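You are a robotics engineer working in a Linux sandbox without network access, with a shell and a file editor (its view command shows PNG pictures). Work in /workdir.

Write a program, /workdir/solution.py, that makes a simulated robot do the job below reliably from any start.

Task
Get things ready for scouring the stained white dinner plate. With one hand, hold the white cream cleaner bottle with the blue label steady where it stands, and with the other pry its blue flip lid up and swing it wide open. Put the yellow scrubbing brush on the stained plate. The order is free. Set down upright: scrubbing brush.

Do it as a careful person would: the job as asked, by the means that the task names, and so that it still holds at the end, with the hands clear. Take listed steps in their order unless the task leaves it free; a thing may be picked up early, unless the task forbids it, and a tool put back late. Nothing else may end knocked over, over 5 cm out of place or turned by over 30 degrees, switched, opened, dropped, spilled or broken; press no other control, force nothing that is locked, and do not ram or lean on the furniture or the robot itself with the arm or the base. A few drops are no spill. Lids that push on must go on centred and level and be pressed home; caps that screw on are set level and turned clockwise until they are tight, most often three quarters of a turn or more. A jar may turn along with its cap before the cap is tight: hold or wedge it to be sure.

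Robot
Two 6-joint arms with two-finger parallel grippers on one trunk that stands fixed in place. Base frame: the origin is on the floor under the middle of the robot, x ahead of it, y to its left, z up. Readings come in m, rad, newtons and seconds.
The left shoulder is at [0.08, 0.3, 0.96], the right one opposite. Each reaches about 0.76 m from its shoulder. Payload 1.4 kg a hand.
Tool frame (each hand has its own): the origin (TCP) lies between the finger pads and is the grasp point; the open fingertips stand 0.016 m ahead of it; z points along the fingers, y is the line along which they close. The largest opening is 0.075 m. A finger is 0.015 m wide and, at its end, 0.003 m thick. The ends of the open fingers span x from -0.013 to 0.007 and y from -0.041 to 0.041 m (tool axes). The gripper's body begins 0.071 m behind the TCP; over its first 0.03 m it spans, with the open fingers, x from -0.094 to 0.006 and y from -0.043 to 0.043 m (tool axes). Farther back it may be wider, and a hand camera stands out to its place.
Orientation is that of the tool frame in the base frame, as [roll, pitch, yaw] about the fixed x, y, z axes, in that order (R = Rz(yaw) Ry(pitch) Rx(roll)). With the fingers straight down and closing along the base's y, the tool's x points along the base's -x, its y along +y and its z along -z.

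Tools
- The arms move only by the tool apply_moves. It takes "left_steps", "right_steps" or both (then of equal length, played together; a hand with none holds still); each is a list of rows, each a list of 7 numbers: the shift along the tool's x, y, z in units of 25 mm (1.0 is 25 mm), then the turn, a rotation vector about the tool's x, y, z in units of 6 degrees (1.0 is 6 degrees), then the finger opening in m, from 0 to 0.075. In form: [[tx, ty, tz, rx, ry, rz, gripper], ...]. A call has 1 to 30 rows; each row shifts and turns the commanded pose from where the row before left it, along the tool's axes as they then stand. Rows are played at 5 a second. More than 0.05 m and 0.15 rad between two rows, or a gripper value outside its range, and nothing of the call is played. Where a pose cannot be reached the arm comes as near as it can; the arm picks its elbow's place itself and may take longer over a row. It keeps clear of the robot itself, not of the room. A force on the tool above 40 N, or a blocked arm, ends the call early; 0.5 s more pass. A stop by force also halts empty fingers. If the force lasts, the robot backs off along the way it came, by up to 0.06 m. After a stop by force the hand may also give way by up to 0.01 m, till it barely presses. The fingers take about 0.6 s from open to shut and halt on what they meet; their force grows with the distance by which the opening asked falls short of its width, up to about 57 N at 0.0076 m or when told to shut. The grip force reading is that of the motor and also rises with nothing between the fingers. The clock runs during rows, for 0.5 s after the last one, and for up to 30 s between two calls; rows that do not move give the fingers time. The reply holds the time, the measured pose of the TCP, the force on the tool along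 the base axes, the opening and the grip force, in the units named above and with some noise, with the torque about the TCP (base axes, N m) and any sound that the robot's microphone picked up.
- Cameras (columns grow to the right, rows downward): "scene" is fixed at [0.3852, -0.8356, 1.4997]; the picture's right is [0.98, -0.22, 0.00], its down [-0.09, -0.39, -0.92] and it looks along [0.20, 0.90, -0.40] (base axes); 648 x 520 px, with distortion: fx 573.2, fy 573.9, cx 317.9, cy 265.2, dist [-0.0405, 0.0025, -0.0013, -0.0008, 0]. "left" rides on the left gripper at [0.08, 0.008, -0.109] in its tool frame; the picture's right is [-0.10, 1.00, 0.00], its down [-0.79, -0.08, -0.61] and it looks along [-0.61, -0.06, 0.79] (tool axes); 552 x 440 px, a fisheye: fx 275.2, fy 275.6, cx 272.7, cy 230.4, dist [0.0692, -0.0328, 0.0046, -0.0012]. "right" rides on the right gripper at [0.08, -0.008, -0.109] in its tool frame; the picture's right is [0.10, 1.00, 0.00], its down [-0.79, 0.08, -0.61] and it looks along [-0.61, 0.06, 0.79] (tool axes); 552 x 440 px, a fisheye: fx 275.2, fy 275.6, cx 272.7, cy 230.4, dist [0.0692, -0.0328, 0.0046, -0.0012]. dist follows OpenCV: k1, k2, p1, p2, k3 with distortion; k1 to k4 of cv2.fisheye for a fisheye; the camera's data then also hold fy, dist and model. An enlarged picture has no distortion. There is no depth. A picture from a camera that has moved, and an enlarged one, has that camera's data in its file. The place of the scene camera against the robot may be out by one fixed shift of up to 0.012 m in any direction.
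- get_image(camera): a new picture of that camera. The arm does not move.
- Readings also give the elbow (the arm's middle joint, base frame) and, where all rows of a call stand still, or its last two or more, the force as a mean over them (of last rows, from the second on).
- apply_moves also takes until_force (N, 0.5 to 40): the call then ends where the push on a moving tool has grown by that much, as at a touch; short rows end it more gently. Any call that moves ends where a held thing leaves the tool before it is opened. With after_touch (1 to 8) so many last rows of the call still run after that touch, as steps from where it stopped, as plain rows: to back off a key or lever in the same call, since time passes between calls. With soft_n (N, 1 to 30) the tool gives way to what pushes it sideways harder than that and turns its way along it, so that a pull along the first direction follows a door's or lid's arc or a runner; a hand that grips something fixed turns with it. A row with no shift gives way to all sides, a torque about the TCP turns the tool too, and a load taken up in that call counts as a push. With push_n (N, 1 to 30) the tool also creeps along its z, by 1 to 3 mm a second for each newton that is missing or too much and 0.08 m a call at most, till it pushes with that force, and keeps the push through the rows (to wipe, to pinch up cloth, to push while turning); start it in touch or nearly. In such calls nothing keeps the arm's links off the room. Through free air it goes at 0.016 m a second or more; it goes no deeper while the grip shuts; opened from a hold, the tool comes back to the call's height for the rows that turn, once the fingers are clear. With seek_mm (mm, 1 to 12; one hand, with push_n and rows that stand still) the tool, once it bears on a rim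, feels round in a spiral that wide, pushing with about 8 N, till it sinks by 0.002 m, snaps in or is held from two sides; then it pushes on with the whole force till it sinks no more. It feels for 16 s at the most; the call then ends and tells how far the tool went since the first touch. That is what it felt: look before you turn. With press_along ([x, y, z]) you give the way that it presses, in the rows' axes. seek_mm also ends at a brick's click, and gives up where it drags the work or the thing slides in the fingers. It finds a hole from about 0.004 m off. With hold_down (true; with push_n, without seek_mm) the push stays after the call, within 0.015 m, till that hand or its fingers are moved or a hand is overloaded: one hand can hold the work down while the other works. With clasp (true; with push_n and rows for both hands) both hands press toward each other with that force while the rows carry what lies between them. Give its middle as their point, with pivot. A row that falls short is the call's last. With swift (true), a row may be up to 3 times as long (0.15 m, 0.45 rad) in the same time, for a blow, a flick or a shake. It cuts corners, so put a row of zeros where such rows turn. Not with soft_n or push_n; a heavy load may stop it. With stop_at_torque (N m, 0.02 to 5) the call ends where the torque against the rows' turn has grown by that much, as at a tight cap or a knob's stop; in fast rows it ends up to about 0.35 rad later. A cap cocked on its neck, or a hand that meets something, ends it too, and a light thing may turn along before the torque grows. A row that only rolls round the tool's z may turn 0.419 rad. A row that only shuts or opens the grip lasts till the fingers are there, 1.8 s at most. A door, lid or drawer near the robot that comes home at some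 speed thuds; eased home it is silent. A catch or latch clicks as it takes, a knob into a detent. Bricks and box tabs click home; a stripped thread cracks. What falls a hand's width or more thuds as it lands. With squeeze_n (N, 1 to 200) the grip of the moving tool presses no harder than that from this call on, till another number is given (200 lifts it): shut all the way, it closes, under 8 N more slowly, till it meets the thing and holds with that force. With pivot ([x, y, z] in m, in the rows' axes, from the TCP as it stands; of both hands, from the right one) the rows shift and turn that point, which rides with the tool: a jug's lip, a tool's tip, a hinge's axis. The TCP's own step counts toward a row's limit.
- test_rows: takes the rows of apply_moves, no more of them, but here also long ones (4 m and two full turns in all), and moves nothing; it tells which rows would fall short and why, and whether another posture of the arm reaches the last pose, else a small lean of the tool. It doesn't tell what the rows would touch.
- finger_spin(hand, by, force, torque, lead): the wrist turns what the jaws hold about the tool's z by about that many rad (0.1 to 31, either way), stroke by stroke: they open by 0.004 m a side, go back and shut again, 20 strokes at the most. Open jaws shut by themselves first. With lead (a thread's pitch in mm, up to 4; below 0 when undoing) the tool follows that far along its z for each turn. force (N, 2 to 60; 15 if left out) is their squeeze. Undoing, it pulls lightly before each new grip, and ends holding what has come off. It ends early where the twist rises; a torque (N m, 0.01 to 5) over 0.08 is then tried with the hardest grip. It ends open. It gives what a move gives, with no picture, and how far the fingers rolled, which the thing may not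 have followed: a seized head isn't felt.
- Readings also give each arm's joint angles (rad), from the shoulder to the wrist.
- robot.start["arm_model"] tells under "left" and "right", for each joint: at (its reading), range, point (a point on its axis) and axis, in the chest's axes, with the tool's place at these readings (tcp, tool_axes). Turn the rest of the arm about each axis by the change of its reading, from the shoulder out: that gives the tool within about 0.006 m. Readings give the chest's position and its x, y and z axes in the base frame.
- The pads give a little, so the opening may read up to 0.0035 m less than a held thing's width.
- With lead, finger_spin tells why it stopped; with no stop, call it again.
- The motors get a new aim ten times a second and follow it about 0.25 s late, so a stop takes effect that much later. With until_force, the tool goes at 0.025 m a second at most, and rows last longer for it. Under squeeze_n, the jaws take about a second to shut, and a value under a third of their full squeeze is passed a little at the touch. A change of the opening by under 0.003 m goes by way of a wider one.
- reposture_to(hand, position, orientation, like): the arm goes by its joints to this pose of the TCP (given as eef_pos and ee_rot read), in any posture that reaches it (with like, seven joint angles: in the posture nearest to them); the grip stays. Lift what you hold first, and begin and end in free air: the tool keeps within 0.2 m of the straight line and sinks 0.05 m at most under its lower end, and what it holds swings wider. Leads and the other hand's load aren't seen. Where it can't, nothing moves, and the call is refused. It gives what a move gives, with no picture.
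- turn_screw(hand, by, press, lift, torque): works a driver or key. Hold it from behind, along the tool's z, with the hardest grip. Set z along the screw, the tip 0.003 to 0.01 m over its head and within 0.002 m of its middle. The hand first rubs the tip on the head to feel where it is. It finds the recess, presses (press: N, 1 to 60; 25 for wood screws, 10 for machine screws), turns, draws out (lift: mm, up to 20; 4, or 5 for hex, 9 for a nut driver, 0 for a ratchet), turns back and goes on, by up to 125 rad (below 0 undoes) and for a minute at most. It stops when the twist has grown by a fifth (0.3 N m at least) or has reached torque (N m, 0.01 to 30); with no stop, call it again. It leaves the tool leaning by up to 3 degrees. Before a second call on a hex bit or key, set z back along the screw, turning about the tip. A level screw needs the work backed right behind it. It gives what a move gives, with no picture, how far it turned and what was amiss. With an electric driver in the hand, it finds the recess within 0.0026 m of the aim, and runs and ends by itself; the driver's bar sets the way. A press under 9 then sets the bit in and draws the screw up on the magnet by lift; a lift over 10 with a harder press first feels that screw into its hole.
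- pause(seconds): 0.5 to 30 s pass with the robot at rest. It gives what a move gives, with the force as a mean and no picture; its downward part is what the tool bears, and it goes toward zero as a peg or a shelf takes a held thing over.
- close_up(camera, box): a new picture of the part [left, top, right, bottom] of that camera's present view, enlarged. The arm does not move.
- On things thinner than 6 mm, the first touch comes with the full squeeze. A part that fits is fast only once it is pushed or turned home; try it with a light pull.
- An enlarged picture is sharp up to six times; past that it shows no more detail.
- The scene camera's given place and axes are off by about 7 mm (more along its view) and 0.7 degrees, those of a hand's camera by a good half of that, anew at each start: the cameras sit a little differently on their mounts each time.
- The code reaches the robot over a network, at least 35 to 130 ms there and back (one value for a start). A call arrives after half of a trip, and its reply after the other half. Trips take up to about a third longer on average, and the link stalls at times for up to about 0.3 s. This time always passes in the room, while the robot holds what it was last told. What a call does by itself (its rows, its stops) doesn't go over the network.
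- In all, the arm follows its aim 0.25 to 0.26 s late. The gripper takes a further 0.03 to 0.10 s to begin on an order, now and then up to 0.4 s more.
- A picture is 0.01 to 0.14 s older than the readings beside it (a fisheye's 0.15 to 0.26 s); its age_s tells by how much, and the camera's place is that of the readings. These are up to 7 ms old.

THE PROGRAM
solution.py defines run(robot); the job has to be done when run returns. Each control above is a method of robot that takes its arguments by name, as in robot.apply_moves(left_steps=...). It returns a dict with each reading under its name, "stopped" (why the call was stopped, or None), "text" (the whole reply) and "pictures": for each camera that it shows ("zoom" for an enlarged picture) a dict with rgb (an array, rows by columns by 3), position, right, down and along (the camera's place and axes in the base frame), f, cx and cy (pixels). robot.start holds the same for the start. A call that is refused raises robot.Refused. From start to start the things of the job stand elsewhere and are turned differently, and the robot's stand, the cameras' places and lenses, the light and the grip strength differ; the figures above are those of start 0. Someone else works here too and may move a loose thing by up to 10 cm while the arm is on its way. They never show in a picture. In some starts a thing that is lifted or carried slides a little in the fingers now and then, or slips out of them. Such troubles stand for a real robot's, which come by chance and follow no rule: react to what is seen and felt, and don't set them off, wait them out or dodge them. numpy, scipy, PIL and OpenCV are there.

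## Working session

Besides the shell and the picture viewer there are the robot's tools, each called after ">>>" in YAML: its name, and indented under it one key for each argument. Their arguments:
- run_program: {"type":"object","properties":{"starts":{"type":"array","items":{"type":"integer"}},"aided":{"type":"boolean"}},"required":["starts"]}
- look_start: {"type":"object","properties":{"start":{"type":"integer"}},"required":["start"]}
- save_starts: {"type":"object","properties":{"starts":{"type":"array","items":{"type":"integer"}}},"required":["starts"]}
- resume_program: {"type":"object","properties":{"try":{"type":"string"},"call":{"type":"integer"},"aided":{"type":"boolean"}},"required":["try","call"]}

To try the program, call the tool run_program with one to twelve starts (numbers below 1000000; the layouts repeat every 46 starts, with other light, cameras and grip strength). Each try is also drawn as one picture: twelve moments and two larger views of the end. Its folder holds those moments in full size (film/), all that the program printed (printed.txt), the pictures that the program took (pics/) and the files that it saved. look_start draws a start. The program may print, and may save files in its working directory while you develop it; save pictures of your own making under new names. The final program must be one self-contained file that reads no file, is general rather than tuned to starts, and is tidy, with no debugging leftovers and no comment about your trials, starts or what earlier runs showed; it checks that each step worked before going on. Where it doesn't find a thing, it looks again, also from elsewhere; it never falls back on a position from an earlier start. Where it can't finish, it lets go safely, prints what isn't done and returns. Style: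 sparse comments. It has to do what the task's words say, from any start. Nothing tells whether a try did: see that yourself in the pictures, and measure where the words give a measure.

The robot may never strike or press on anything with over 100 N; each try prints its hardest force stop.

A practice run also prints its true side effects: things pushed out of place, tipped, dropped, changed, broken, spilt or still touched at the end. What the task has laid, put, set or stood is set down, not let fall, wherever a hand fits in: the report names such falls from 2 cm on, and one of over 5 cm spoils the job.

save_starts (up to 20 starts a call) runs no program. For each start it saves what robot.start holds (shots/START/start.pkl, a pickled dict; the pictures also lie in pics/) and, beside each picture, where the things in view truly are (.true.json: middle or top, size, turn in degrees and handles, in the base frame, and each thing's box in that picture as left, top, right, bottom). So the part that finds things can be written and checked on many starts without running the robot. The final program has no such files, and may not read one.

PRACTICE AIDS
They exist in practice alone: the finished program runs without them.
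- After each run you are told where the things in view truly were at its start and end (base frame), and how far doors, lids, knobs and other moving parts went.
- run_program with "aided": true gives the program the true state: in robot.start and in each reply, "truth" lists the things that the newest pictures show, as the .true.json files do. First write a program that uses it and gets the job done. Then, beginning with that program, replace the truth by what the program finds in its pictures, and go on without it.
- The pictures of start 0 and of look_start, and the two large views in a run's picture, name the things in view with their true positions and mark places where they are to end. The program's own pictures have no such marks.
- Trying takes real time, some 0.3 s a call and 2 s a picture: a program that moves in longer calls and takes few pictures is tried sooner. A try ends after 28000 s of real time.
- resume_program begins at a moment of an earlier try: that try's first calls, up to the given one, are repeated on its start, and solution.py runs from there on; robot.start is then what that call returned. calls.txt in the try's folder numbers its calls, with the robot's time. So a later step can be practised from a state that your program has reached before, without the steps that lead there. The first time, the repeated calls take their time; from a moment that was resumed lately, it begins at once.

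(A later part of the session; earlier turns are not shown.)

>>> run_program:
  starts: [1085,1177,1223,1269,1157,1175,1183,1188,1190,1185,1158,1154]
  aided: true

```text
start 1085: the program ran to its end; ended at 500 s after 342 calls; force stops 0; side effects: none; picture: runs/069_start1085/film.png
truly, at the start (base frame, m): cream cleaner middle [0.632, 0.268, 1.003], turned -62.0 degrees; cream cleaner flip lid middle [0.632, 0.268, 1.11], turned to -0.0 degrees (shut 0.0, open 150.0); scrubbing brush middle [0.573, -0.041, 0.942], turned -93.0 degrees; dinner plate middle [0.803, -0.082, 0.912], turned 86.0 degrees; dishwasher power button middle [0.445, 0.23, 0.771], slid to -0.0 (shut 0.0, open 0.002); dishwasher program dial middle [0.436, 0.17, 0.777], turned to 0.0 degrees (shut 0.0, open 240.0); dishwasher start button middle [0.445, -0.11, 0.771], slid to -0.0 (shut 0.0, open 0.002); middle cupboard drawer middle [0.656, -0.436, 0.771], slid to 0.0 (shut 0.0, open 0.473)
truly, at the end (base frame, m): cream cleaner middle [0.628, 0.263, 1.003], turned -62.0 degrees; cream cleaner flip lid middle [0.662, 0.281, 1.116], turned to 142.0 degrees (shut 0.0, open 150.0); scrubbing brush middle [0.799, -0.087, 0.948], turned -162.0 degrees; dinner plate middle [0.803, -0.082, 0.912], turned 86.0 degrees; dishwasher program dial middle [0.436, 0.17, 0.777], turned to 0.0 degrees (shut 0.0, open 240.0)
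truly, parts that move: cream cleaner flip lid turns from 0 (shut) to 150 (open) degrees: -0 at the start, -0 to 142 on the way, 142 at the end; dishwasher power button slides from 0 (shut) to 2 (open) mm: -0 at the start, -0 to -0 on the way, -0 at the end; dishwasher program dial turns from 0 (shut) to 240 (open) degrees: 0 at the start, 0 to 0 on the way, 0 at the end; dishwasher start button slides from 0 (shut) to 2 (open) mm: -0 at the start, -0 to -0 on the way, -0 at the end; middle cupboard drawer slides from 0 (shut) to 473 (open) mm: 0 at the start, 0 to 0 on the way, 0 at the end; pull nozzle slides from 0 (shut) to 4 (open) mm: -0 at the start, -0 to -0 on the way, -0 at the end
the bottle is too far for the right hand

start 1177: the program ran to its end; ended at 512 s after 339 calls; force stops 0; side effects: none; picture: runs/069_start1177/film.png
truly, at the start (base frame, m): cream cleaner middle [0.632, 0.268, 1.003], turned -62.0 degrees; cream cleaner flip lid middle [0.632, 0.268, 1.11], turned to -0.0 degrees (shut 0.0, open 150.0); scrubbing brush middle [0.573, -0.041, 0.942], turned -93.0 degrees; dinner plate middle [0.803, -0.082, 0.912], turned 86.0 degrees; dishwasher power button middle [0.445, 0.23, 0.771], slid to -0.0 (shut 0.0, open 0.002); dishwasher program dial middle [0.436, 0.17, 0.777], turned to 0.0 degrees (shut 0.0, open 240.0); dishwasher start button middle [0.445, -0.11, 0.771], slid to -0.0 (shut 0.0, open 0.002); middle cupboard drawer middle [0.656, -0.436, 0.771], slid to 0.0 (shut 0.0, open 0.473)
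truly, at the end (base frame, m): cream cleaner middle [0.625, 0.261, 1.003], turned -62.0 degrees; cream cleaner flip lid middle [0.66, 0.279, 1.114], turned to 147.6 degrees (shut 0.0, open 150.0); scrubbing brush middle [0.799, -0.078, 0.948], turned -162.0 degrees; dinner plate middle [0.803, -0.082, 0.912], turned 86.0 degrees; dishwasher power button middle [0.445, 0.23, 0.771], slid to -0.0 (shut 0.0, open 0.002); dishwasher program dial middle [0.436, 0.17, 0.777], turned to 0.0 degrees (shut 0.0, open 240.0)
truly, parts that move: cream cleaner flip lid turns from 0 (shut) to 150 (open) degrees: -0 at the start, -0 to 147.6 on the way, 147.6 at the end; dishwasher power button slides from 0 (shut) to 2 (open) mm: -0 at the start, -0 to -0 on the way, -0 at the end; dishwasher program dial turns from 0 (shut) to 240 (open) degrees: 0 at the start, 0 to 0 on the way, 0 at the end; dishwasher start button slides from 0 (shut) to 2 (open) mm: -0 at the start, -0 to -0 on the way, -0 at the end; middle cupboard drawer slides from 0 (shut) to 473 (open) mm: 0 at the start, 0 to 0 on the way, 0 at the end; pull nozzle slides from 0 (shut) to 4 (open) mm: -0 at the start, -0 to -0 on the way, -0 at the end

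start 1223: the program ran to its end; ended at 627 s after 422 calls; force stops 0; side effects: none; picture: runs/069_start1223/film.png
truly, at the start (base frame, m): cream cleaner middle [0.632, 0.268, 1.003], turned -62.0 degrees; cream cleaner flip lid middle [0.632, 0.268, 1.11], turned to -0.0 degrees (shut 0.0, open 150.0); scrubbing brush middle [0.573, -0.041, 0.942], turned -93.0 degrees; dinner plate middle [0.803, -0.082, 0.912], turned 86.0 degrees; dishwasher power button middle [0.445, 0.23, 0.771], slid to -0.0 (shut 0.0, open 0.002); dishwasher program dial middle [0.436, 0.17, 0.777], turned to 0.0 degrees (shut 0.0, open 240.0); dishwasher start button middle [0.445, -0.11, 0.771], slid to -0.0 (shut 0.0, open 0.002); middle cupboard drawer middle [0.656, -0.436, 0.771], slid to 0.0 (shut 0.0, open 0.473)
truly, at the end (base frame, m): cream cleaner middle [0.626, 0.263, 1.003], turned -63.0 degrees; cream cleaner flip lid middle [0.661, 0.28, 1.116], turned to 143.0 degrees (shut 0.0, open 150.0); scrubbing brush middle [0.803, -0.078, 0.948], turned -163.0 degrees; dinner plate middle [0.803, -0.082, 0.912], turned 86.0 degrees; dishwasher power button middle [0.445, 0.23, 0.771], slid to -0.0 (shut 0.0, open 0.002); dishwasher program dial middle [0.436, 0.17, 0.777], turned to 0.0 degrees (shut 0.0, open 240.0)
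truly, parts that move: cream cleaner flip lid turns from 0 (shut) to 150 (open) degrees: -0 at the start, -0 to 143 on the way, 143 at the end; dishwasher power button slides from 0 (shut) to 2 (open) mm: -0 at the start, -0 to -0 on the way, -0 at the end; dishwasher program dial turns from 0 (shut) to 240 (open) degrees: 0 at the start, 0 to 0 on the way, 0 at the end; dishwasher start button slides from 0 (shut) to 2 (open) mm: -0 at the start, -0 to -0 on the way, -0 at the end; middle cupboard drawer slides from 0 (shut) to 473 (open) mm: 0 at the start, 0 to 0 on the way, 0 at the end; pull nozzle slides from 0 (shut) to 4 (open) mm: -0 at the start, -0 to -0 on the way, -0 at the end
the bottle is too far for the right hand

start 1269: the program ran to its end; ended at 639 s after 438 calls; force stops 0; side effects: none; picture: runs/069_start1269/film.png
truly, at the start (base frame, m): cream cleaner middle [0.632, 0.268, 1.003], turned -62.0 degrees; cream cleaner flip lid middle [0.632, 0.268, 1.11], turned to -0.0 degrees (shut 0.0, open 150.0); scrubbing brush middle [0.573, -0.041, 0.942], turned -93.0 degrees; dinner plate middle [0.803, -0.082, 0.912], turned 86.0 degrees; dishwasher power button middle [0.445, 0.23, 0.771], slid to -0.0 (shut 0.0, open 0.002); dishwasher program dial middle [0.436, 0.17, 0.777], turned to 0.0 degrees (shut 0.0, open 240.0); dishwasher start button middle [0.445, -0.11, 0.771], slid to -0.0 (shut 0.0, open 0.002); middle cupboard drawer middle [0.656, -0.436, 0.771], slid to 0.0 (shut 0.0, open 0.473)
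truly, at the end (base frame, m): cream cleaner middle [0.628, 0.262, 1.003], turned -63.0 degrees; cream cleaner flip lid middle [0.662, 0.28, 1.115], turned to 144.1 degrees (shut 0.0, open 150.0); scrubbing brush middle [0.796, -0.081, 0.948], turned -163.0 degrees; dinner plate middle [0.801, -0.082, 0.912], turned 86.0 degrees; dishwasher power button middle [0.445, 0.23, 0.771], slid to -0.0 (shut 0.0, open 0.002); dishwasher program dial middle [0.436, 0.17, 0.777], turned to 0.0 degrees (shut 0.0, open 240.0)
truly, parts that move: cream cleaner flip lid turns from 0 (shut) to 150 (open) degrees: -0 at the start, -0 to 144.1 on the way, 144.1 at the end; dishwasher power button slides from 0 (shut) to 2 (open) mm: -0 at the start, -0 to -0 on the way, -0 at the end; dishwasher program dial turns from 0 (shut) to 240 (open) degrees: 0 at the start, 0 to 0 on the way, 0 at the end; dishwasher start button slides from 0 (shut) to 2 (open) mm: -0 at the start, -0 to -0 on the way, -0 at the end; middle cupboard drawer slides from 0 (shut) to 473 (open) mm: 0 at the start, 0 to 0 on the way, 0 at the end
the bottle is too far for the right hand

start 1157: the program ran to its end; ended at 696 s after 437 calls; force stops 0; side effects: none; picture: runs/069_start1157/film.png
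truly, at the start (base frame, m): cream cleaner middle [0.62, 0.137, 1.003], turned -43.0 degrees; cream cleaner flip lid middle [0.62, 0.137, 1.11], turned to -0.0 degrees (shut 0.0, open 150.0); scrubbing brush middle [0.565, -0.057, 0.942], turned -62.0 degrees; dinner plate middle [0.805, -0.113, 0.912], turned -2.0 degrees; dishwasher power button middle [0.445, 0.23, 0.771], slid to -0.0 (shut 0.0, open 0.002); dishwasher program dial middle [0.436, 0.17, 0.777], turned to 0.0 degrees (shut 0.0, open 240.0); dishwasher start button middle [0.445, -0.11, 0.771], slid to -0.0 (shut 0.0, open 0.002); middle cupboard drawer middle [0.656, -0.436, 0.771], slid to 0.0 (shut 0.0, open 0.473)
truly, at the end (base frame, m): cream cleaner middle [0.62, 0.138, 1.003], turned -46.0 degrees; cream cleaner flip lid middle [0.648, 0.165, 1.114], turned to 150.0 degrees (shut 0.0, open 150.0); scrubbing brush middle [0.803, -0.113, 0.948], turned 27.0 degrees; dinner plate middle [0.805, -0.113, 0.912], turned -2.0 degrees; dishwasher program dial middle [0.436, 0.17, 0.777], turned to 0.0 degrees (shut 0.0, open 240.0)
truly, parts that move: cream cleaner flip lid turns from 0 (shut) to 150 (open) degrees: -0 at the start, -0 to 150 on the way, 150 at the end; dishwasher power button slides from 0 (shut) to 2 (open) mm: -0 at the start, -0 to -0 on the way, -0 at the end; dishwasher program dial turns from 0 (shut) to 240 (open) degrees: 0 at the start, 0 to 0 on the way, 0 at the end; dishwasher start button slides from 0 (shut) to 2 (open) mm: -0 at the start, -0 to -0 on the way, -0 at the end; middle cupboard drawer slides from 0 (shut) to 473 (open) mm: 0 at the start, 0 to 0 on the way, 0 at the end
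the left hand does not see the lid

start 1175: the program ran to its end; ended at 307 s after 195 calls; force stops 0; side effects: none; picture: runs/069_start1175/film.png
truly, at the start (base frame, m): cream cleaner middle [0.621, 0.212, 1.003], turned 84.0 degrees; cream cleaner flip lid middle [0.621, 0.212, 1.11], turned to -0.0 degrees (shut 0.0, open 150.0); scrubbing brush middle [0.623, -0.103, 0.942], turned 89.0 degrees; dinner plate middle [0.82, -0.159, 0.912], turned -90.0 degrees; dishwasher start button middle [0.445, -0.26, 0.771], slid to -0.0 (shut 0.0, open 0.002); dishwasher power button middle [0.445, 0.08, 0.771], slid to -0.0 (shut 0.0, open 0.002); dishwasher program dial middle [0.436, 0.02, 0.777], turned to 0.0 degrees (shut 0.0, open 240.0)
truly, at the end (base frame, m): cream cleaner middle [0.62, 0.211, 1.003], turned 81.0 degrees; cream cleaner flip lid middle [0.582, 0.217, 1.115], turned to 145.1 degrees (shut 0.0, open 150.0); scrubbing brush middle [0.817, -0.158, 0.948], turned 27.0 degrees; dinner plate middle [0.82, -0.159, 0.912], turned -90.0 degrees; dishwasher start button middle [0.445, -0.26, 0.771], slid to -0.0 (shut 0.0, open 0.002)
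truly, parts that move: cream cleaner flip lid turns from 0 (shut) to 150 (open) degrees: -0 at the start, -0 to 145.1 on the way, 145.1 at the end; dishwasher start button slides from 0 (shut) to 2 (open) mm: -0 at the start, -0 to -0 on the way, -0 at the end; dishwasher power button slides from 0 (shut) to 2 (open) mm: -0 at the start, -0 to -0 on the way, -0 at the end; dishwasher program dial turns from 0 (shut) to 240 (open) degrees: 0 at the start, 0 to 0 on the way, 0 at the end; pull nozzle slides from 0 (shut) to 4 (open) mm: -0 at the start, -0 to -0 on the way, -0 at the end; plug ring turns from 0 (shut) to 100 (open) degrees: -0 at the start, -0 to -0 on the way, -0 at the end

start 1183: the program ran to its end; ended at 459 s after 301 calls; force stops 0; side effects: none; picture: runs/069_start1183/film.png
truly, at the start (base frame, m): cream cleaner middle [0.526, 0.284, 1.003], turned -25.0 degrees; cream cleaner flip lid middle [0.526, 0.284, 1.11], turned to -0.0 degrees (shut 0.0, open 150.0); scrubbing brush middle [0.506, -0.146, 0.942], turned 130.0 degrees; dinner plate middle [0.752, -0.087, 0.912], turned 87.0 degrees; dishwasher power button middle [0.395, 0.28, 0.771], slid to -0.0 (shut 0.0, open 0.002); dishwasher program dial middle [0.386, 0.22, 0.777], turned to 0.0 degrees (shut 0.0, open 240.0); dishwasher start button middle [0.395, -0.06, 0.771], slid to -0.0 (shut 0.0, open 0.002); middle cupboard drawer middle [0.606, -0.386, 0.771], slid to 0.0 (shut 0.0, open 0.473); teaspoon middle [0.65, -0.55, 0.907], turned -90.0 degrees
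truly, at the end (base frame, m): cream cleaner middle [0.518, 0.268, 1.003], turned -24.0 degrees; cream cleaner flip lid middle [0.534, 0.303, 1.115], turned to 145.6 degrees (shut 0.0, open 150.0); scrubbing brush middle [0.748, -0.089, 0.948], turned -161.0 degrees; dinner plate middle [0.752, -0.087, 0.912], turned 87.0 degrees; dishwasher program dial middle [0.386, 0.22, 0.777], turned to 0.0 degrees (shut 0.0, open 240.0)
truly, parts that move: cream cleaner flip lid turns from 0 (shut) to 150 (open) degrees: -0 at the start, -0 to 145.6 on the way, 145.6 at the end; dishwasher power button slides from 0 (shut) to 2 (open) mm: -0 at the start, -0 to -0 on the way, -0 at the end; dishwasher program dial turns from 0 (shut) to 240 (open) degrees: 0 at the start, 0 to 0 on the way, 0 at the end; dishwasher start button slides from 0 (shut) to 2 (open) mm: -0 at the start, -0 to -0 on the way, -0 at the end; middle cupboard drawer slides from 0 (shut) to 473 (open) mm: 0 at the start, 0 to 0 on the way, 0 at the end; pull nozzle slides from 0 (shut) to 4 (open) mm: -0 at the start, -0 to -0 on the way, -0 at the end
the right hand was stopped: stopped in row 3 (right hand): the held thing left the tool; the commanded pose is now the measured one

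start 1188: the program ran to its end; ended at 434 s after 294 calls; force stops 0; side effects: none; picture: runs/069_start1188/film.png
truly, at the start (base frame, m): cream cleaner middle [0.627, 0.216, 1.003], turned 0.0 degrees; cream cleaner flip lid middle [0.627, 0.216, 1.11], turned to -0.0 degrees (shut 0.0, open 150.0); scrubbing brush middle [0.476, 0.078, 0.942], turned -124.0 degrees; dinner plate middle [0.752, 0.024, 0.912], turned 169.0 degrees; dishwasher power button middle [0.445, 0.28, 0.771], slid to -0.0 (shut 0.0, open 0.002); dishwasher program dial middle [0.436, 0.22, 0.777], turned to 0.0 degrees (shut 0.0, open 240.0); dishwasher start button middle [0.445, -0.06, 0.771], slid to -0.0 (shut 0.0, open 0.002); middle cupboard drawer middle [0.656, -0.386, 0.771], slid to 0.0 (shut 0.0, open 0.473)
truly, at the end (base frame, m): cream cleaner middle [0.627, 0.215, 1.003], turned 3.0 degrees; cream cleaner flip lid middle [0.625, 0.255, 1.114], turned to 149.4 degrees (shut 0.0, open 150.0); scrubbing brush middle [0.767, 0.022, 0.948], turned 173.0 degrees; dinner plate middle [0.762, 0.021, 0.912], turned 169.0 degrees; dishwasher program dial middle [0.436, 0.22, 0.777], turned to 0.0 degrees (shut 0.0, open 240.0); dishwasher power button middle [0.445, 0.28, 0.771], slid to -0.0 (shut 0.0, open 0.002)
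truly, parts that move: cream cleaner flip lid turns from 0 (shut) to 150 (open) degrees: -0 at the start, -0 to 149.4 on the way, 149.4 at the end; dishwasher power button slides from 0 (shut) to 2 (open) mm: -0 at the start, -0 to -0 on the way, -0 at the end; dishwasher program dial turns from 0 (shut) to 240 (open) degrees: 0 at the start, 0 to 0 on the way, 0 at the end; dishwasher start button slides from 0 (shut) to 2 (open) mm: -0 at the start, -0 to -0 on the way, -0 at the end; middle cupboard drawer slides from 0 (shut) to 473 (open) mm: 0 at the start, 0 to 0 on the way, 0 at the end; pull nozzle slides from 0 (shut) to 4 (open) mm: -0 at the start, -0 to -0 on the way, -0 at the end
the right hand was stopped: stopped in row 1 (right hand): the held thing left the tool; the commanded pose is now the measured one

start 1190: the program ran to its end; ended at 389 s after 263 calls; force stops 0; side effects: none; picture: runs/069_start1190/film.png
truly, at the start (base frame, m): cream cleaner middle [0.533, 0.294, 1.003], turned -53.0 degrees; cream cleaner flip lid middle [0.533, 0.294, 1.11], turned to -0.0 degrees (shut 0.0, open 150.0); scrubbing brush middle [0.532, 0.098, 0.942], turned -137.0 degrees; dinner plate middle [0.718, -0.17, 0.912], turned -179.0 degrees; dishwasher power button middle [0.395, 0.18, 0.771], slid to -0.0 (shut 0.0, open 0.002); dishwasher start button middle [0.395, -0.16, 0.771], slid to -0.0 (shut 0.0, open 0.002); dishwasher program dial middle [0.386, 0.12, 0.777], turned to 0.0 degrees (shut 0.0, open 240.0); middle cupboard drawer middle [0.606, -0.486, 0.771], slid to 0.0 (shut 0.0, open 0.473)
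truly, at the end (base frame, m): cream cleaner middle [0.538, 0.29, 1.003], turned -56.0 degrees; cream cleaner flip lid middle [0.569, 0.311, 1.118], turned to 137.3 degrees (shut 0.0, open 150.0); scrubbing brush middle [0.718, -0.169, 0.948], turned -170.0 degrees; dinner plate middle [0.718, -0.17, 0.912], turned -179.0 degrees; dishwasher start button middle [0.395, -0.16, 0.771], slid to -0.0 (shut 0.0, open 0.002); dishwasher program dial middle [0.386, 0.12, 0.777], turned to 0.0 degrees (shut 0.0, open 240.0)
truly, parts that move: cream cleaner flip lid turns from 0 (shut) to 150 (open) degrees: -0 at the start, -0 to 137.3 on the way, 137.3 at the end; dishwasher power button slides from 0 (shut) to 2 (open) mm: -0 at the start, -0 to -0 on the way, -0 at the end; dishwasher start button slides from 0 (shut) to 2 (open) mm: -0 at the start, -0 to -0 on the way, -0 at the end; dishwasher program dial turns from 0 (shut) to 240 (open) degrees: 0 at the start, 0 to 0 on the way, 0 at the end; middle cupboard drawer slides from 0 (shut) to 473 (open) mm: 0 at the start, 0 to 0 on the way, 0 at the end; pull nozzle slides from 0 (shut) to 4 (open) mm: -0 at the start, -0 to -0 on the way, -0 at the end

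start 1185: the program ran to its end; ended at 918 s after 671 calls; force stops 0; side effects: none; picture: runs/069_start1185/film.png
truly, at the start (base frame, m): cream cleaner middle [0.616, -0.005, 1.003], turned -10.0 degrees; cream cleaner flip lid middle [0.616, -0.005, 1.11], turned to -0.0 degrees (shut 0.0, open 150.0); scrubbing brush middle [0.49, -0.231, 0.942], turned -72.0 degrees; dinner plate middle [0.77, -0.293, 0.912], turned -90.0 degrees; dishwasher power button middle [0.395, 0.18, 0.771], slid to -0.0 (shut 0.0, open 0.002); dishwasher start button middle [0.395, -0.16, 0.771], slid to -0.0 (shut 0.0, open 0.002); dishwasher program dial middle [0.386, 0.12, 0.777], turned to 0.0 degrees (shut 0.0, open 240.0); middle cupboard drawer middle [0.606, -0.486, 0.771], slid to 0.0 (shut 0.0, open 0.473)
truly, at the end (base frame, m): cream cleaner middle [0.623, -0.013, 1.003], turned -7.0 degrees; cream cleaner flip lid middle [0.628, 0.027, 1.114], turned to 150.0 degrees (shut 0.0, open 150.0); scrubbing brush middle [0.8, -0.285, 0.948], turned 4.0 degrees; dinner plate middle [0.802, -0.279, 0.912], turned -81.0 degrees; dishwasher power button middle [0.395, 0.18, 0.771], slid to -0.0 (shut 0.0, open 0.002); dishwasher start button middle [0.395, -0.16, 0.771], slid to -0.0 (shut 0.0, open 0.002); dishwasher program dial middle [0.386, 0.12, 0.777], turned to 0.0 degrees (shut 0.0, open 240.0)
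truly, parts that move: cream cleaner flip lid turns from 0 (shut) to 150 (open) degrees: -0 at the start, -0 to 150 on the way, 150 at the end; dishwasher power button slides from 0 (shut) to 2 (open) mm: -0 at the start, -0 to -0 on the way, -0 at the end; dishwasher start button slides from 0 (shut) to 2 (open) mm: -0 at the start, -0 to -0 on the way, -0 at the end; dishwasher program dial turns from 0 (shut) to 240 (open) degrees: 0 at the start, 0 to 0 on the way, 0 at the end; middle cupboard drawer slides from 0 (shut) to 473 (open) mm: 0 at the start, 0 to 0 on the way, 0 at the end
the brush has been moved

start 1158: the program ran to its end; ended at 439 s after 283 calls; force stops 0; side effects: none; picture: runs/069_start1158/film.png
truly, at the start (base frame, m): cream cleaner middle [0.564, 0.148, 1.003], turned -55.0 degrees; cream cleaner flip lid middle [0.564, 0.148, 1.11], turned to -0.0 degrees (shut 0.0, open 150.0); scrubbing brush middle [0.387, -0.137, 0.942], turned -96.0 degrees; dinner plate middle [0.669, -0.16, 0.912], turned 86.0 degrees; dishwasher power button middle [0.345, 0.28, 0.771], slid to -0.0 (shut 0.0, open 0.002); dishwasher program dial middle [0.336, 0.22, 0.777], turned to 0.0 degrees (shut 0.0, open 240.0); teaspoon middle [0.6, -0.55, 0.907], turned -90.0 degrees; middle cupboard drawer middle [0.556, -0.386, 0.771], slid to 0.0 (shut 0.0, open 0.473); dishwasher start button middle [0.345, -0.06, 0.771], slid to -0.0 (shut 0.0, open 0.002)
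truly, at the end (base frame, m): cream cleaner middle [0.565, 0.149, 1.003], turned -55.0 degrees; cream cleaner flip lid middle [0.597, 0.171, 1.115], turned to 145.3 degrees (shut 0.0, open 150.0); scrubbing brush middle [0.672, -0.156, 0.948], turned -167.0 degrees; dinner plate middle [0.669, -0.16, 0.912], turned 86.0 degrees; dishwasher program dial middle [0.336, 0.22, 0.777], turned to 0.0 degrees (shut 0.0, open 240.0); dishwasher power button middle [0.345, 0.28, 0.771], slid to -0.0 (shut 0.0, open 0.002)
truly, parts that move: cream cleaner flip lid turns from 0 (shut) to 150 (open) degrees: -0 at the start, -0 to 145.3 on the way, 145.3 at the end; dishwasher power button slides from 0 (shut) to 2 (open) mm: -0 at the start, -0 to -0 on the way, -0 at the end; dishwasher program dial turns from 0 (shut) to 240 (open) degrees: 0 at the start, 0 to 0 on the way, 0 at the end; middle cupboard drawer slides from 0 (shut) to 473 (open) mm: 0 at the start, 0 to 0 on the way, 0 at the end; dishwasher start button slides from 0 (shut) to 2 (open) mm: -0 at the start, -0 to -0 on the way, -0 at the end

start 1154: the program ran to its end; ended at 294 s after 199 calls; force stops 0; side effects: none; picture: runs/069_start1154/film.png
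truly, at the start (base frame, m): cream cleaner middle [0.602, 0.1, 1.003], turned 18.0 degrees; cream cleaner flip lid middle [0.602, 0.1, 1.11], turned to -0.0 degrees (shut 0.0, open 150.0); scrubbing brush middle [0.507, -0.074, 0.942], turned 43.0 degrees; dinner plate middle [0.77, -0.271, 0.912], turned -90.0 degrees; dishwasher start button middle [0.395, -0.31, 0.771], slid to -0.0 (shut 0.0, open 0.002); dishwasher power button middle [0.395, 0.03, 0.771], slid to -0.0 (shut 0.0, open 0.002); dishwasher program dial middle [0.386, -0.03, 0.777], turned to 0.0 degrees (shut 0.0, open 240.0); dishwasher tablet middle [0.629, 0.603, 0.903], turned -126.0 degrees; washing-up liquid bottle middle [0.754, 0.444, 0.966], turned -135.0 degrees; striped dishcloth middle [0.714, 0.534, 0.922], its own corners [[0.71, 0.453, 0.913], [0.708, 0.455, 0.91], [0.713, 0.452, 0.924], [0.712, 0.452, 0.918]], 27% lying open; checked tea towel middle [0.749, 0.504, 0.903], its own corners [[0.77, 0.353, 0.899], [0.769, 0.355, 0.896], [0.771, 0.35, 0.926], [0.771, 0.348, 0.921]], 27% lying open; bottle cap middle [0.756, 0.444, 1.019], turned -135.0 degrees; pull nozzle middle [0.756, 0.444, 1.037], slid to -0.0 (shut 0.0, open 0.004); dishwasher tablet middle [0.655, 0.654, 0.904], turned -126.0 degrees; scouring sponge middle [0.792, 0.5, 0.922]; sink plug middle [0.792, 0.5, 0.948], turned -133.0 degrees
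truly, at the end (base frame, m): cream cleaner middle [0.599, 0.109, 1.003], turned 20.0 degrees; cream cleaner flip lid middle [0.585, 0.147, 1.114], turned to 149.6 degrees (shut 0.0, open 150.0); scrubbing brush middle [0.769, -0.272, 0.948], turned 2.0 degrees; dinner plate middle [0.77, -0.271, 0.912], turned -90.0 degrees; dishwasher start button middle [0.395, -0.31, 0.771], slid to -0.0 (shut 0.0, open 0.002)
truly, parts that move: cream cleaner flip lid turns from 0 (shut) to 150 (open) degrees: -0 at the start, -0 to 149.6 on the way, 149.6 at the end; dishwasher start button slides from 0 (shut) to 2 (open) mm: -0 at the start, -0 to -0 on the way, -0 at the end; dishwasher power button slides from 0 (shut) to 2 (open) mm: -0 at the start, -0 to -0 on the way, -0 at the end; dishwasher program dial turns from 0 (shut) to 240 (open) degrees: 0 at the start, 0 to 0 on the way, 0 at the end; pull nozzle slides from 0 (shut) to 4 (open) mm: -0 at the start, -0 to -0 on the way, -0 at the end; plug ring turns from 0 (shut) to 100 (open) degrees: -0 at the start, -0 to -0 on the way, -0 at the end
```

```bash
cd /workdir; python dev/sum.py 069 | cut -c1-900
```

```text
1085(27) |brush 6.6 -1 h173 t15 r-24 w60 J26 |centre 1.6 -1 h180 t16 r0 w60 J26 |hold 30.0 |hold 30.0 |hold 30.0 |hold 29.8 -1 h108 t-26 r0 z-34 |hold 14.9 -1 h108 t-26 r0 z-34 J45 |hold 24.8 -1 h108 t-26 r0 z-34 * the bottle is too far for the right hand |hold 12.9 -1 h120 t-26 r0 z-34 J45 |hold 13.3 -1 h120 t-26 r0 z-34 J45 0/0 J39 35/35 34/35 J40 56/57 J39 74/75 75/75 J38 96/94 97/94 J38 114/110 113/110 J38 131/126 129/126 J39 147/142 S144/142 J45 S143/142
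1154(4) |brush 1.2 -1 h0 t25 r0 w60 J26 |hold 3.3 -1 h0 t12 r0 z-107 J45 0/0 J39 33/27 29/27 27/27 J40 52/56 54/56 55/56 J40 87/85 82/84 J40 125/125 127/131 126/131 127/131 128/131 J40 152/149 S153/150
1157(7) |brush 10.1 1 h0 t30 r0 w60 J26 |brush 5.9 -1 h-7 t15 r-24 w60 J26 |hold 21.3 -1 h108 t-26 r0 z-34 J46 0/0 J39 0/0 38Caq0.31 0/0 39Caq0.32 6/0 * the left hand does not see the lid S0/0 |hold 19.5 -1 h108 t-26 r0 z-34 J45 5/0 6/0 7/0 8/0 16/0 J40 29/27 31/27 40/27 66Caq0.37 41/27 67Caq0.44 0/27 15/27 23/27 J0 21/24 22/24 J40 45/47 46/47 46/46 J39 69/72 71/72 J37 100/99 J35 123/120 120/120 J37 136/138 131/138 131/139 121/139 123/139 124/139 J17 123/145 92Caq0.42 124/146 93Caq0.42 122/146 123/146 109/146 117/146 120/146 J12 145/150 S151/150
1158(8) |brush 0.6 -1 h180 t30 r0 w60 J25 |hold 6.9 1 h0 t12 r0 z-107 J45 0/0 J39 18/21 17/21 16/21 J40 43/46 44/46 J40 55/58 56/58 57/58 J40 69/70 68/70 J40 77/80 78/80 J40 92/94 J40 104/109 105/109 J40 115/122 117/122 118/122 119/122 J40 131/135 131/136 130/136 J40 143/145 S146/145
1175(25) |brush 6.3 -1 h-12 t16 r-36 w60 J24 |hold 19.8 -1 h-36 t-26 r0 z-34 J45 0/0 J39 23/23 21/23 J40 33/45 42/45 J40 66/69 65/69 62/69 J40 85/94 87/94 89/94 J40 121/119 J40 145/145 S145/145
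1177(27) |brush 6.7 -1 h173 t15 r-24 w60 J26 |centre 1.5 -1 h180 t16 r0 w60 J26 |hold 30.0 |hold 30.0 |hold 30.0 |hold 30.0 |hold 26.5 -1 h108 t-26 r0 z-34 |hold 14.8 -1 h108 t-26 r0 z-34 J45 |hold 17.5 -1 h108 t-26 r0 z-34 J51 0/0 J39 21/22 20/22 19/22 20/22 J40 42/44 41/44 40/44 J38 66/71 68/71 J37 96/94 95/94 96/94 J35 119/113 114/113 J36 135/134 J39 148/147 S148/148 J45 S148/148
1183(33) |brush 5.3 -1 h-169 t23 r24 w60 J26 !c42   row 3 (right hand): SLIP;  [] |right 7.1 -1 h144 t-0 r-90 w40 J17 |brush 2.7 -1 h180 t20 r0 w60 J26 |hold 30.0 |hold 16.6 -1 h96 t-26 r0 z-34 J48 0/0 J39 0/0^17.0 13/0^17.0 11/0^17.0 10/0^17.0 11/0^17.0 J39 36/36^17.0 35/36^17.0 J40 58/62^17.0 J37 80/85^17.0 83/85^17.0 84/85^17.0 J36 106/107^17.0 107/107^17.0 J36 129/127^17.0 130/127^17.0 J38 152/145^17.0 !c292   ['right : row 8 (row 8: joint 4 at its end ; short by 0.008 m and 0.0 rad)'] S150/146
1185(35) |brush 5.1 1 h0 t25 r0 w60 06Brq0.38 * the brush has been moved |brush 5.2 -1 h24 t29 r36 w60 J24 |hold 9.5 -1 h7 t4 r0 z-89 J46 0/0 J39 17/23 12/0^4.0 0/0^4.0 0/0 J39 24/30 21/0 0/0 J39 24/24^3.0 16/8^3.0 13/8^3.0 11/8^3.0 9/8 J39 20/21^3.0 19/20^4.0 J40 34/37^4.0 35/36^4.0 J40 58/67^3.0 65/67^4.0 J40 97/97^3.0 97/97^4.0 96/97^4.0 J40 128/127^3.0 127/118^3.0 125/118^3.0 J40 142/137^3.0 145/141^3.0 144/141^3.0 J40 153/150^3.0 S151/150 J45 S150/150 |brush 1.2 -1 h0 t25 r0 w60 J25 S150/150 |brush 1.2 -1 h0 t25 r0 w60 J25 S150/150 |brush 1.2 -1 h0 t25 r0 w60 J25 S150/150 |centre 0.0 -1 h0 t25 r0 w60 J26 S150/150 |centre 0.1 -1 h0 t20 r0 w60 J26 22Plq0.38 S151/150
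1188(38) |brush 7.1 -1 h-170 t13 r36 w60 J25 !c37   row 1 (right hand): SLIP;  [] |brush 7.1 -1 h-170 t13 r36 w60 J25 |centre 2.1 1 h177 t16 r-12 w60 J27 |hold 28.1 -1 h48 t-18 r0 z-32 J54 0/0 J39 39/37 38/37 J40 64/74 70/74 71/74 J38 98/99 97/99 J38 123/121 122/121 J38 143/139 142/139 J40 152/149 S150/149
1190(40) |brush 1.1 -1 h180 t30 r0 w60 J25 |hold 21.5 -1 h108 t-26 r0 z-34 J39 0/0 J39 0/0 J39 14/14 15/13 14/13 J39 35/36 34/36 J40 55/54 54/54 J39 84/85 86/85 J36 117/117 116/117 J37 144/137 S141/137
1223(27) |brush 6.5 -1 h173 t15 r-24 w60 J26 |centre 2.6 -1 h180 t16 r0 w60 J26 |centre 2.4 -1 h180 t16 r0 w60 J26 |hold 30.0 |hold 30.0 |hold 30.0 |hold 27.8 -1 h108 t-26 r0 z-34 |hold 14.9 -1 h108 t-26 r0 z-34 J45 |hold 23.5 -1 h108 t-26 r0 z-34 * the bottle is too far for the right hand |hold 12.9 -1 h120 t-26 r0 z-34 J45 |hold 14.6 -1 h108 t-26 r0 z-34 J62 0/0 J39 23/24 22/24 J40 45/47 47/47 J39 70/72 73/72 J36 98/97 100/97 J36 124/118 121/118 J37 142/139 J40 146/143 S144/143 J45 S140/143
1269(27) |brush 6.0 -1 h173 t15 r-24 w60 J26 !c66   ['right : row 1 (row 1: the arm is stretched; short by 0.0 m and 0.052 rad)'] |centre 1.2 -1 h180 t16 r0 w60 J26 |hold 30.0 |hold 30.0 |hold 30.0 |hold 22.1 -1 h108 t-26 r0 z-34 |hold 14.7 -1 h108 t-26 r0 z-34 J45 |hold 20.9 -1 h108 t-26 r0 z-34 * the bottle is too far for the right hand |hold 13.0 -1 h120 t-26 r0 z-34 J45 |hold 14.5 -1 h108 t-26 r0 z-34 J45 0/0 J39 0/0 J39 23/22 22/22 J40 40/41 39/41 J40 56/60 57/60 J37 78/82 80/82 J35 104/102 103/102 104/102 J35 123/117 120/117 119/117 J37 125/123 125/124 J38 139/133 138/133 J39 146/144 S145/144 J45 S143/144
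```

```bash
cd /workdir; grep -n -A42 "plan hold 16.6" runs/069_start1183/dbg.txt | cut -c1-140 | grep -v settle; echo; grep -v "settle\|Cap\|Bottle" runs/069_start1185/dbg.txt | cut -c1-140 | head -90
```

```text
68:plan hold 16.6 -1 h96 t-26 r0 z-34
69-fit40 c171 Bottle q0.74 [522 303 1104|0.7 -0.3 -24.3|0] true [526 284 1106|0.0 0.0 -25.0|-0] S 0.11
70-fit41 c173 Bottle q0.71 [522 304 1103|0.6 -0.2 -24.4|0] true [526 284 1106|0.0 0.0 -25.0|-0] S 0.11
71-fit42 c174 Bottle q0.73 [517 288 1125|1.2 0.9 -24.5|0] true [526 284 1106|0.0 0.0 -25.0|-0] H 0.05
73-fit43 c179 Bottle q0.80 [518 284 1124|1.8 0.8 -25.1|0] true [526 284 1106|0.0 0.0 -25.0|-0] H 0.015
75-fit44 c182 Bottle q0.59 [517 285 1124|2.0 0.8 -25.3|0] true [526 284 1106|0.0 0.0 -25.0|-0] H 0.015
77-  c185 jaws right (0, 40) 0.0479 [-1.9  0.5  0.9] [-0.2 -0.1 -0.1]
78-  hold right spare 18.3 seen-known [ -5. -18.  19.] open 0.0479 [-3.6 -0.1  1. ] [-0.3 -0.4 -0.4]
79-fit45 c190 Bottle q0.78 [523 281 1113|0.1 1.5 -24.0|-0] true [526 284 1106|0.0 0.0 -25.0|-0] H 0.05
81-fit46 c193 Bottle q0.81 [529 286 1113|-0.5 0.7 -25.5|-0] true [526 284 1106|0.0 0.0 -25.0|-0] H 0.015
83-fit47 c196 Bottle q0.80 [527 285 1114|0.8 0.1 -24.0|-0] true [526 284 1106|0.0 0.0 -25.0|-0] H 0.015
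85-fit48 c199 Cap q0.69 [521 283 1111|0.8 1.0 -23.9|0] true [526 284 1106|0.0 0.0 -25.0|-0] H 
87-fit49 c204 Cap q0.71 [519 281 1110|1.1 1.6 -23.8|0] true [526 283 1106|0.0 0.0 -25.0|-0] H 
89-fit50 c207 Cap q0.67 [517 279 1109|1.6 2.1 -23.8|-0] true [526 283 1106|0.0 0.0 -25.0|-0] H 
91-fit51 c212 Cap q0.61 [517 280 1109|1.4 1.7 -23.8|-0] true [526 283 1106|0.0 0.0 -25.0|-0] H 
92-  c213 jaws left (0, 200) 0.0394 [ 0.1 -0.3 -0.3] [-0.1 -0.   0.1]
93-fit52 c216 Cap q0.55 [522 300 1111|1.2 3.0 -24.5|-0] true [513 268 1106|17.0 0.0 -22.0|-0] H 
94-fit53 c216 Cap q0.55 [522 300 1111|1.2 3.0 -24.5|-0] true [513 268 1106|17.0 0.0 -22.0|-0] H 
96-fit54 c221 Cap q0.62 [493 281 1100|-5.0 4.5 -24.0|0] true [513 268 1106|17.0 0.0 -22.0|-0] H 
97-fit55 c221 Cap q0.73 [515 294 1103|-1.7 0.5 -23.0|13] true [513 268 1106|17.0 0.0 -22.0|-0] H 
99-fit56 c226 Cap q0.50 [527 300 1107|-2.8 -2.3 -22.1|11] true [514 267 1106|17.0 0.0 -22.0|-0] H 
100-fit57 c226 Cap q0.54 [525 299 1107|-4.1 -0.5 -21.2|10] true [514 267 1106|17.0 0.0 -22.0|-0] H 
102-fit58 c229 Cap q0.70 [521 296 1105|-5.8 -0.6 -21.4|11] true [514 267 1106|17.0 0.0 -22.0|-0] H 
103-fit59 c229 Cap q0.70 [521 296 1105|-5.8 -0.6 -21.4|11] true [514 267 1106|17.0 0.0 -22.0|-0] H 
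105-fit60 c234 Cap q0.64 [520 296 1105|-6.0 0.3 -21.6|11] true [514 267 1106|17.0 0.0 -22.0|-0] H 
106-fit61 c234 Cap q0.64 [520 296 1105|-6.0 0.3 -21.6|11] true [514 267 1106|17.0 0.0 -22.0|-0] H 
107-  c235 jaws left (0, 200) 0.0388 [-0.2  0.   0.1] [ 0. -0.  0.]
108-fit62 c238 Cap q0.85 [521 298 1108|-13.6 2.5 -21.8|36] true [514 267 1106|17.0 0.0 -22.0|36] H 
110-fit63 c241 Cap q0.79 [523 297 1109|-14.1 3.2 -21.6|35] true [515 267 1106|17.0 0.0 -22.0|36] H 

  mount left [-7.6  1.1  4. ]
  mount right [-3.8 -2.3  0.9]
fit01 c12 Plate q0.77 [773 -282 916|0.2 -0.1 -0.4] true [770 -293 900|0.0 0.0 -90.0] S 0.04
fit03 c16 Brush q0.97 [493 -227 894|-0.2 -0.0 288.0|-0] true [490 -231 900|0.0 0.0 -72.0] S 0.04
plan brush 5.1 1 h0 t25 r0 w60 [513 -227 900|0.0 0.0 318.0|0]
fit04 c19 Brush q0.78 [492 -219 899|-0.0 0.1 287.8|-0] true [490 -231 900|0.0 0.0 -72.0] S 0.11
fit05 c21 Brush q0.95 [582 -226 898|0.1 -0.0 291.0|0] true [580 -237 900|0.0 0.0 -69.0] S 0.11
fit06 c23 Brush q0.38 [550 -235 902|0.2 0.2 263.6|-0] true [580 -237 900|0.0 0.0 -69.0] H 0.04
fit07 c23 Brush q0.63 [579 -215 919|2.4 3.7 281.4|105] true [580 -237 900|0.0 0.0 -69.0] H 0.04
fit08 c23 Brush q0.56 [554 -202 940|2.5 -7.8 283.9|-105] true [580 -237 900|0.0 0.0 -69.0] H 0.04
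fit09 c23 Brush q0.60 [537 -198 927|-5.6 4.1 98.8|80] true [580 -237 900|0.0 0.0 -69.0] H 0.04
fit10 c23 Brush q0.59 [551 -233 920|0.6 -3.9 282.1|-80] true [580 -237 900|0.0 0.0 -69.0] H 0.04
fit11 c23 Brush q0.70 [573 -238 891|0.8 -4.6 105.9|25] true [580 -237 900|0.0 0.0 -69.0] H 0.04
fit12 c23 Brush q0.64 [573 -251 892|1.9 -1.9 285.7|-25] true [580 -237 900|0.0 0.0 -69.0] H 0.04
fit13 c24 Brush q0.95 [580 -236 897|1.3 0.5 287.9|-0] true [580 -237 900|0.0 0.0 -69.0] H 0.04
* the brush has been moved
fit14 c29 Plate q0.76 [773 -282 900|0.2 -0.1 -0.6] true [770 -293 900|0.0 0.0 -90.0] S 0.04
fit16 c33 Brush q0.23 [538 -180 899|-1.3 2.5 162.0|0] true [580 -237 900|0.0 0.0 -69.0] S 0.04
fit17 c33 Brush q0.28 [524 -235 903|-3.7 5.5 192.9|106] true [580 -237 900|0.0 0.0 -69.0] S 0.04
fit18 c33 Brush q0.28 [535 -195 908|-2.0 -2.8 -1.9|-106] true [580 -237 900|0.0 0.0 -69.0] S 0.04
fit19 c33 Brush q0.36 [539 -174 906|2.3 2.8 112.1|80] true [580 -237 900|0.0 0.0 -69.0] S 0.04
fit20 c33 Brush q0.28 [531 -224 901|3.3 -2.6 236.2|-80] true [580 -237 900|0.0 0.0 -69.0] S 0.04
fit21 c33 Brush q0.32 [538 -170 896|0.2 2.2 140.3|25] true [580 -237 900|0.0 0.0 -69.0] S 0.04
fit22 c33 Brush q0.26 [521 -166 903|2.5 2.8 337.8|-25] true [580 -237 900|0.0 0.0 -69.0] S 0.04
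fit23 c34 Brush q0.94 [583 -230 896|-0.0 0.0 291.1|-0] true [580 -237 900|0.0 0.0 -69.0] S 0.04
plan brush 5.2 -1 h24 t29 r36 w60 [763 -282 911|0.0 0.0 -18.5|0]
fit24 c37 Brush q0.95 [582 -226 898|0.1 0.1 291.0|-0] true [580 -237 900|0.0 0.0 -69.0] S 0.11
fit25 c39 Brush q0.95 [582 -226 898|0.1 0.1 291.1|-0] true [580 -237 900|0.0 0.0 -69.0] S 0.11
fit26 c40 Brush q0.97 [585 -241 905|0.4 -0.9 290.9|0] true [580 -237 900|0.0 0.0 -69.0] H 0.05
fit27 c43 Brush q0.97 [584 -242 904|0.6 -0.8 290.9|0] true [580 -237 900|0.0 0.0 -69.0] H 0.015
fit28 c48 Brush q0.95 [583 -241 903|0.7 -0.7 290.7|0] true [580 -237 900|0.0 0.0 -69.0] H 0.015
  c51 jaws right (0, 200) 0.0237 [ 0.1  0.1 -0.2] [-0.  0.  0.]
  carry [-19, 2, -3, -1, 3, -5, 4, -1, -1]
fit29 c67 Plate q0.67 [773 -281 901|0.3 -0.1 -21.2] true [770 -293 900|0.0 0.0 -90.0] S 0.11
fit30 c68 Brush q0.77 [761 -275 950|-2.3 -0.2 -18.8|-0] true [757 -281 951|3.0 0.0 -19.0] S 0.05
  lower 7 [-4.   3.2  2.7] [-1.  -1.2  0.1] 0.0235
fit31 c86 Plate q0.64 [773 -282 900|0.2 -0.0 -0.7] true [770 -293 900|0.0 0.0 -90.0] S 0.04
fit33 c90 Brush q0.78 [771 -280 902|1.4 -0.3 340.9|0] true [767 -289 906|0.0 0.0 -19.0] S 0.04
fit34 c90 Brush q0.62 [778 -302 916|1.7 7.6 143.1|106] true [767 -289 906|0.0 0.0 -19.0] S 0.04
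fit35 c90 Brush q0.68 [759 -256 938|6.0 11.5 330.7|-105] true [767 -289 906|0.0 0.0 -19.0] S 0.04
fit36 c90 Brush q0.71 [777 -257 923|-12.0 18.7 329.6|80] true [767 -289 906|0.0 0.0 -19.0] S 0.04
fit37 c90 Brush q0.65 [772 -248 925|-3.1 6.5 156.9|-80] true [767 -289 906|0.0 0.0 -19.0] S 0.04
fit38 c90 Brush q0.77 [766 -290 898|-20.9 11.4 338.2|25] true [767 -289 906|0.0 0.0 -19.0] S 0.04
fit39 c90 Brush q0.63 [761 -266 907|9.0 -1.7 339.9|-25] true [767 -289 906|0.0 0.0 -19.0] S 0.04
plan hold 9.5 -1 h7 t4 r0 z-89
  c115 jaws right (0, 40) 0.0463 [-0.2  0.5  0.2] [-0.2 -0.   0.1]
  hold right spare 102.3 seen-known [  5. -10.   2.] open 0.0463 [0.2 0.5 0.3] [-0.1  0.1  0.1]
  c164 jaws left (0, 200) 0.0392 [ 2.  -1.1  0.7] [ 1.2  0.  -0.7]
  c192 jaws left (0, 200) 0.0388 [ 0.7 -1.2 -0.1] [ 0.5  0.  -0.2]
  c205 jaws left (0, 200) 0.0391 [ 1.2 -1.9  0.9] [ 0.6 -0.2 -0.2]
  c235 jaws left (0, 200) 0.0386 [-4.7 -1.9  0.2] [0.2 0.1 0.3]
  c253 jaws left (0, 10) 0.0398 [ 0.3 -1.  -0.3] [ 0.3  0.2 -0.3]
  c267 jaws left (0, 10) 0.0403 [-1.  -0.2  0.2] [ 0.  -0.1 -0.1]
  c283 jaws left (0, 10) 0.0398 [-1.7 -1.4 -0.1] [ 0.3 -0.1 -0.3]
  c301 jaws left (0, 10) 0.04 [-1.1  0.5  0.1] [-0.2 -0.4  0.5]
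  c313 jaws left (0, 10) 0.0403 [ 1.8 -1.9 -0.6] [ 0.4  0.3 -0.4]
  c329 jaws left (0, 10) 0.04 [ 0.8 -1.   0.6] [0.4 0.1 0.2]
fit90 c342 Plate q0.67 [773 -282 900|0.2 -0.0 -0.5] true [770 -293 900|0.0 0.0 -90.0] S 0.04
fit93 c347 Brush q0.83 [771 -280 902|1.4 -0.2 340.8|-0] true [767 -289 906|0.0 0.0 -19.0] S 0.04
  c368 jaws left (0, 40) 0.0452 [-0.1 -0.5  0. ] [ 0.2 -0.1 -0.1]
  hold left spare 70.0 seen-known [ 22. -23.  -8.] open 0.0452 [0.8 0.1 0. ] [-0.1 -0.2  0.1]
  slide [-1.2  7.4  2.3] [-1.5 -0.1  0.6]
fit99 c378 Plate q0.66 [773 -282 900|0.2 -0.0 -0.6] true [770 -293 900|0.0 0.0 -90.0] S 0.04
fit102 c383 Brush q0.70 [771 -279 903|1.4 -0.3 341.0|-0] true [767 -289 906|0.0 0.0 -19.0] S 0.04
fit103 c383 Brush q0.55 [770 -287 920|3.8 2.7 148.7|105] true [767 -289 906|0.0 0.0 -19.0] S 0.04
fit104 c383 Brush q0.46 [824 -362 896|4.6 2.7 93.9|-105] true [767 -289 906|0.0 0.0 -19.0] S 0.04
fit105 c383 Brush q0.65 [776 -256 923|-12.7 18.1 330.6|80] true [767 -289 906|0.0 0.0 -19.0] S 0.04
fit106 c383 Brush q0.56 [785 -276 915|-1.7 4.8 148.4|-80] true [767 -289 906|0.0 0.0 -19.0] S 0.04
fit107 c383 Brush q0.56 [755 -196 930|3.5 10.1 325.7|25] true [767 -289 906|0.0 0.0 -19.0] S 0.04
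fit108 c383 Brush q0.61 [750 -175 939|8.6 12.2 132.4|-25] true [767 -289 906|0.0 0.0 -19.0] S 0.04
fit109 c384 Brush q0.70 [771 -279 903|1.4 -0.2 340.9|0] true [767 -289 906|0.0 0.0 -19.0] S 0.04
fit110 c384 Brush q0.56 [773 -296 917|2.8 3.3 149.1|105] true [767 -289 906|0.0 0.0 -19.0] S 0.04
fit111 c384 Brush q0.61 [756 -241 943|8.9 10.0 330.9|-105] true [767 -289 906|0.0 0.0 -19.0] S 0.04
fit112 c384 Brush q0.64 [776 -257 923|-12.9 18.0 330.9|80] true [767 -289 906|0.0 0.0 -19.0] S 0.04
fit113 c384 Brush q0.56 [785 -277 915|-1.8 5.1 148.0|-80] true [767 -289 906|0.0 0.0 -19.0] S 0.04
fit114 c384 Brush q0.56 [758 -214 922|1.1 11.9 326.4|25] true [767 -289 906|0.0 0.0 -19.0] S 0.04
fit115 c384 Brush q0.59 [771 -252 917|12.0 4.8 319.7|-25] true [767 -289 906|0.0 0.0 -19.0] S 0.04
fit116 c386 Brush q0.95 [733 -327 896|0.6 1.6 -22.9|-0] true [767 -289 906|0.0 0.0 -19.0] H 0.04
plan brush 1.2 -1 h0 t25 r0 w60 [763 -282 911|0.0 0.0 1.5|0]
fit117 c389 Brush q0.70 [771 -279 903|1.3 -0.2 -19.1|0] true [767 -289 906|0.0 0.0 -19.0] S 0.11
fit118 c391 Brush q0.69 [771 -279 903|1.3 -0.2 -19.2|0] true [767 -289 906|0.0 0.0 -19.0] S 0.11
fit119 c392 Brush q0.96 [771 -289 905|1.3 0.7 -19.0|0] true [767 -289 906|0.0 0.0 -19.0] H 0.05
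fit120 c395 Brush q0.92 [770 -290 906|1.3 0.8 -19.5|-0] true [767 -289 906|0.0 0.0 -19.0] H 0.015
fit121 c400 Brush q0.86 [771 -289 907|1.6 0.5 -19.6|0] true [767 -289 906|0.0 0.0 -19.0] H 0.015
  c407 jaws right (0, 200) 0.0253 [-0.1  0.1  0. ] [-0.1  0.  -0. ]
  carry [-21, -10, 6, 2, 2, -21, 1, -1, -1]
fit122 c423 Plate q0.71 [771 -281 900|0.2 -0.0 19.4] true [769 -293 900|0.0 0.0 -90.0] S 0.11
fit123 c424 Brush q0.76 [763 -273 961|0.9 0.4 5.1|0] true [759 -281 965|0.0 0.0 6.0] S 0.05
  lower 8 [-5.2 -1.3  2.5] [ 0.2 -1.  -0. ] 0.0253
fit124 c439 Plate q0.68 [771 -281 900|0.3 -0.0 -0.3] true [769 -293 900|0.0 0.0 -90.0] S 0.04
```

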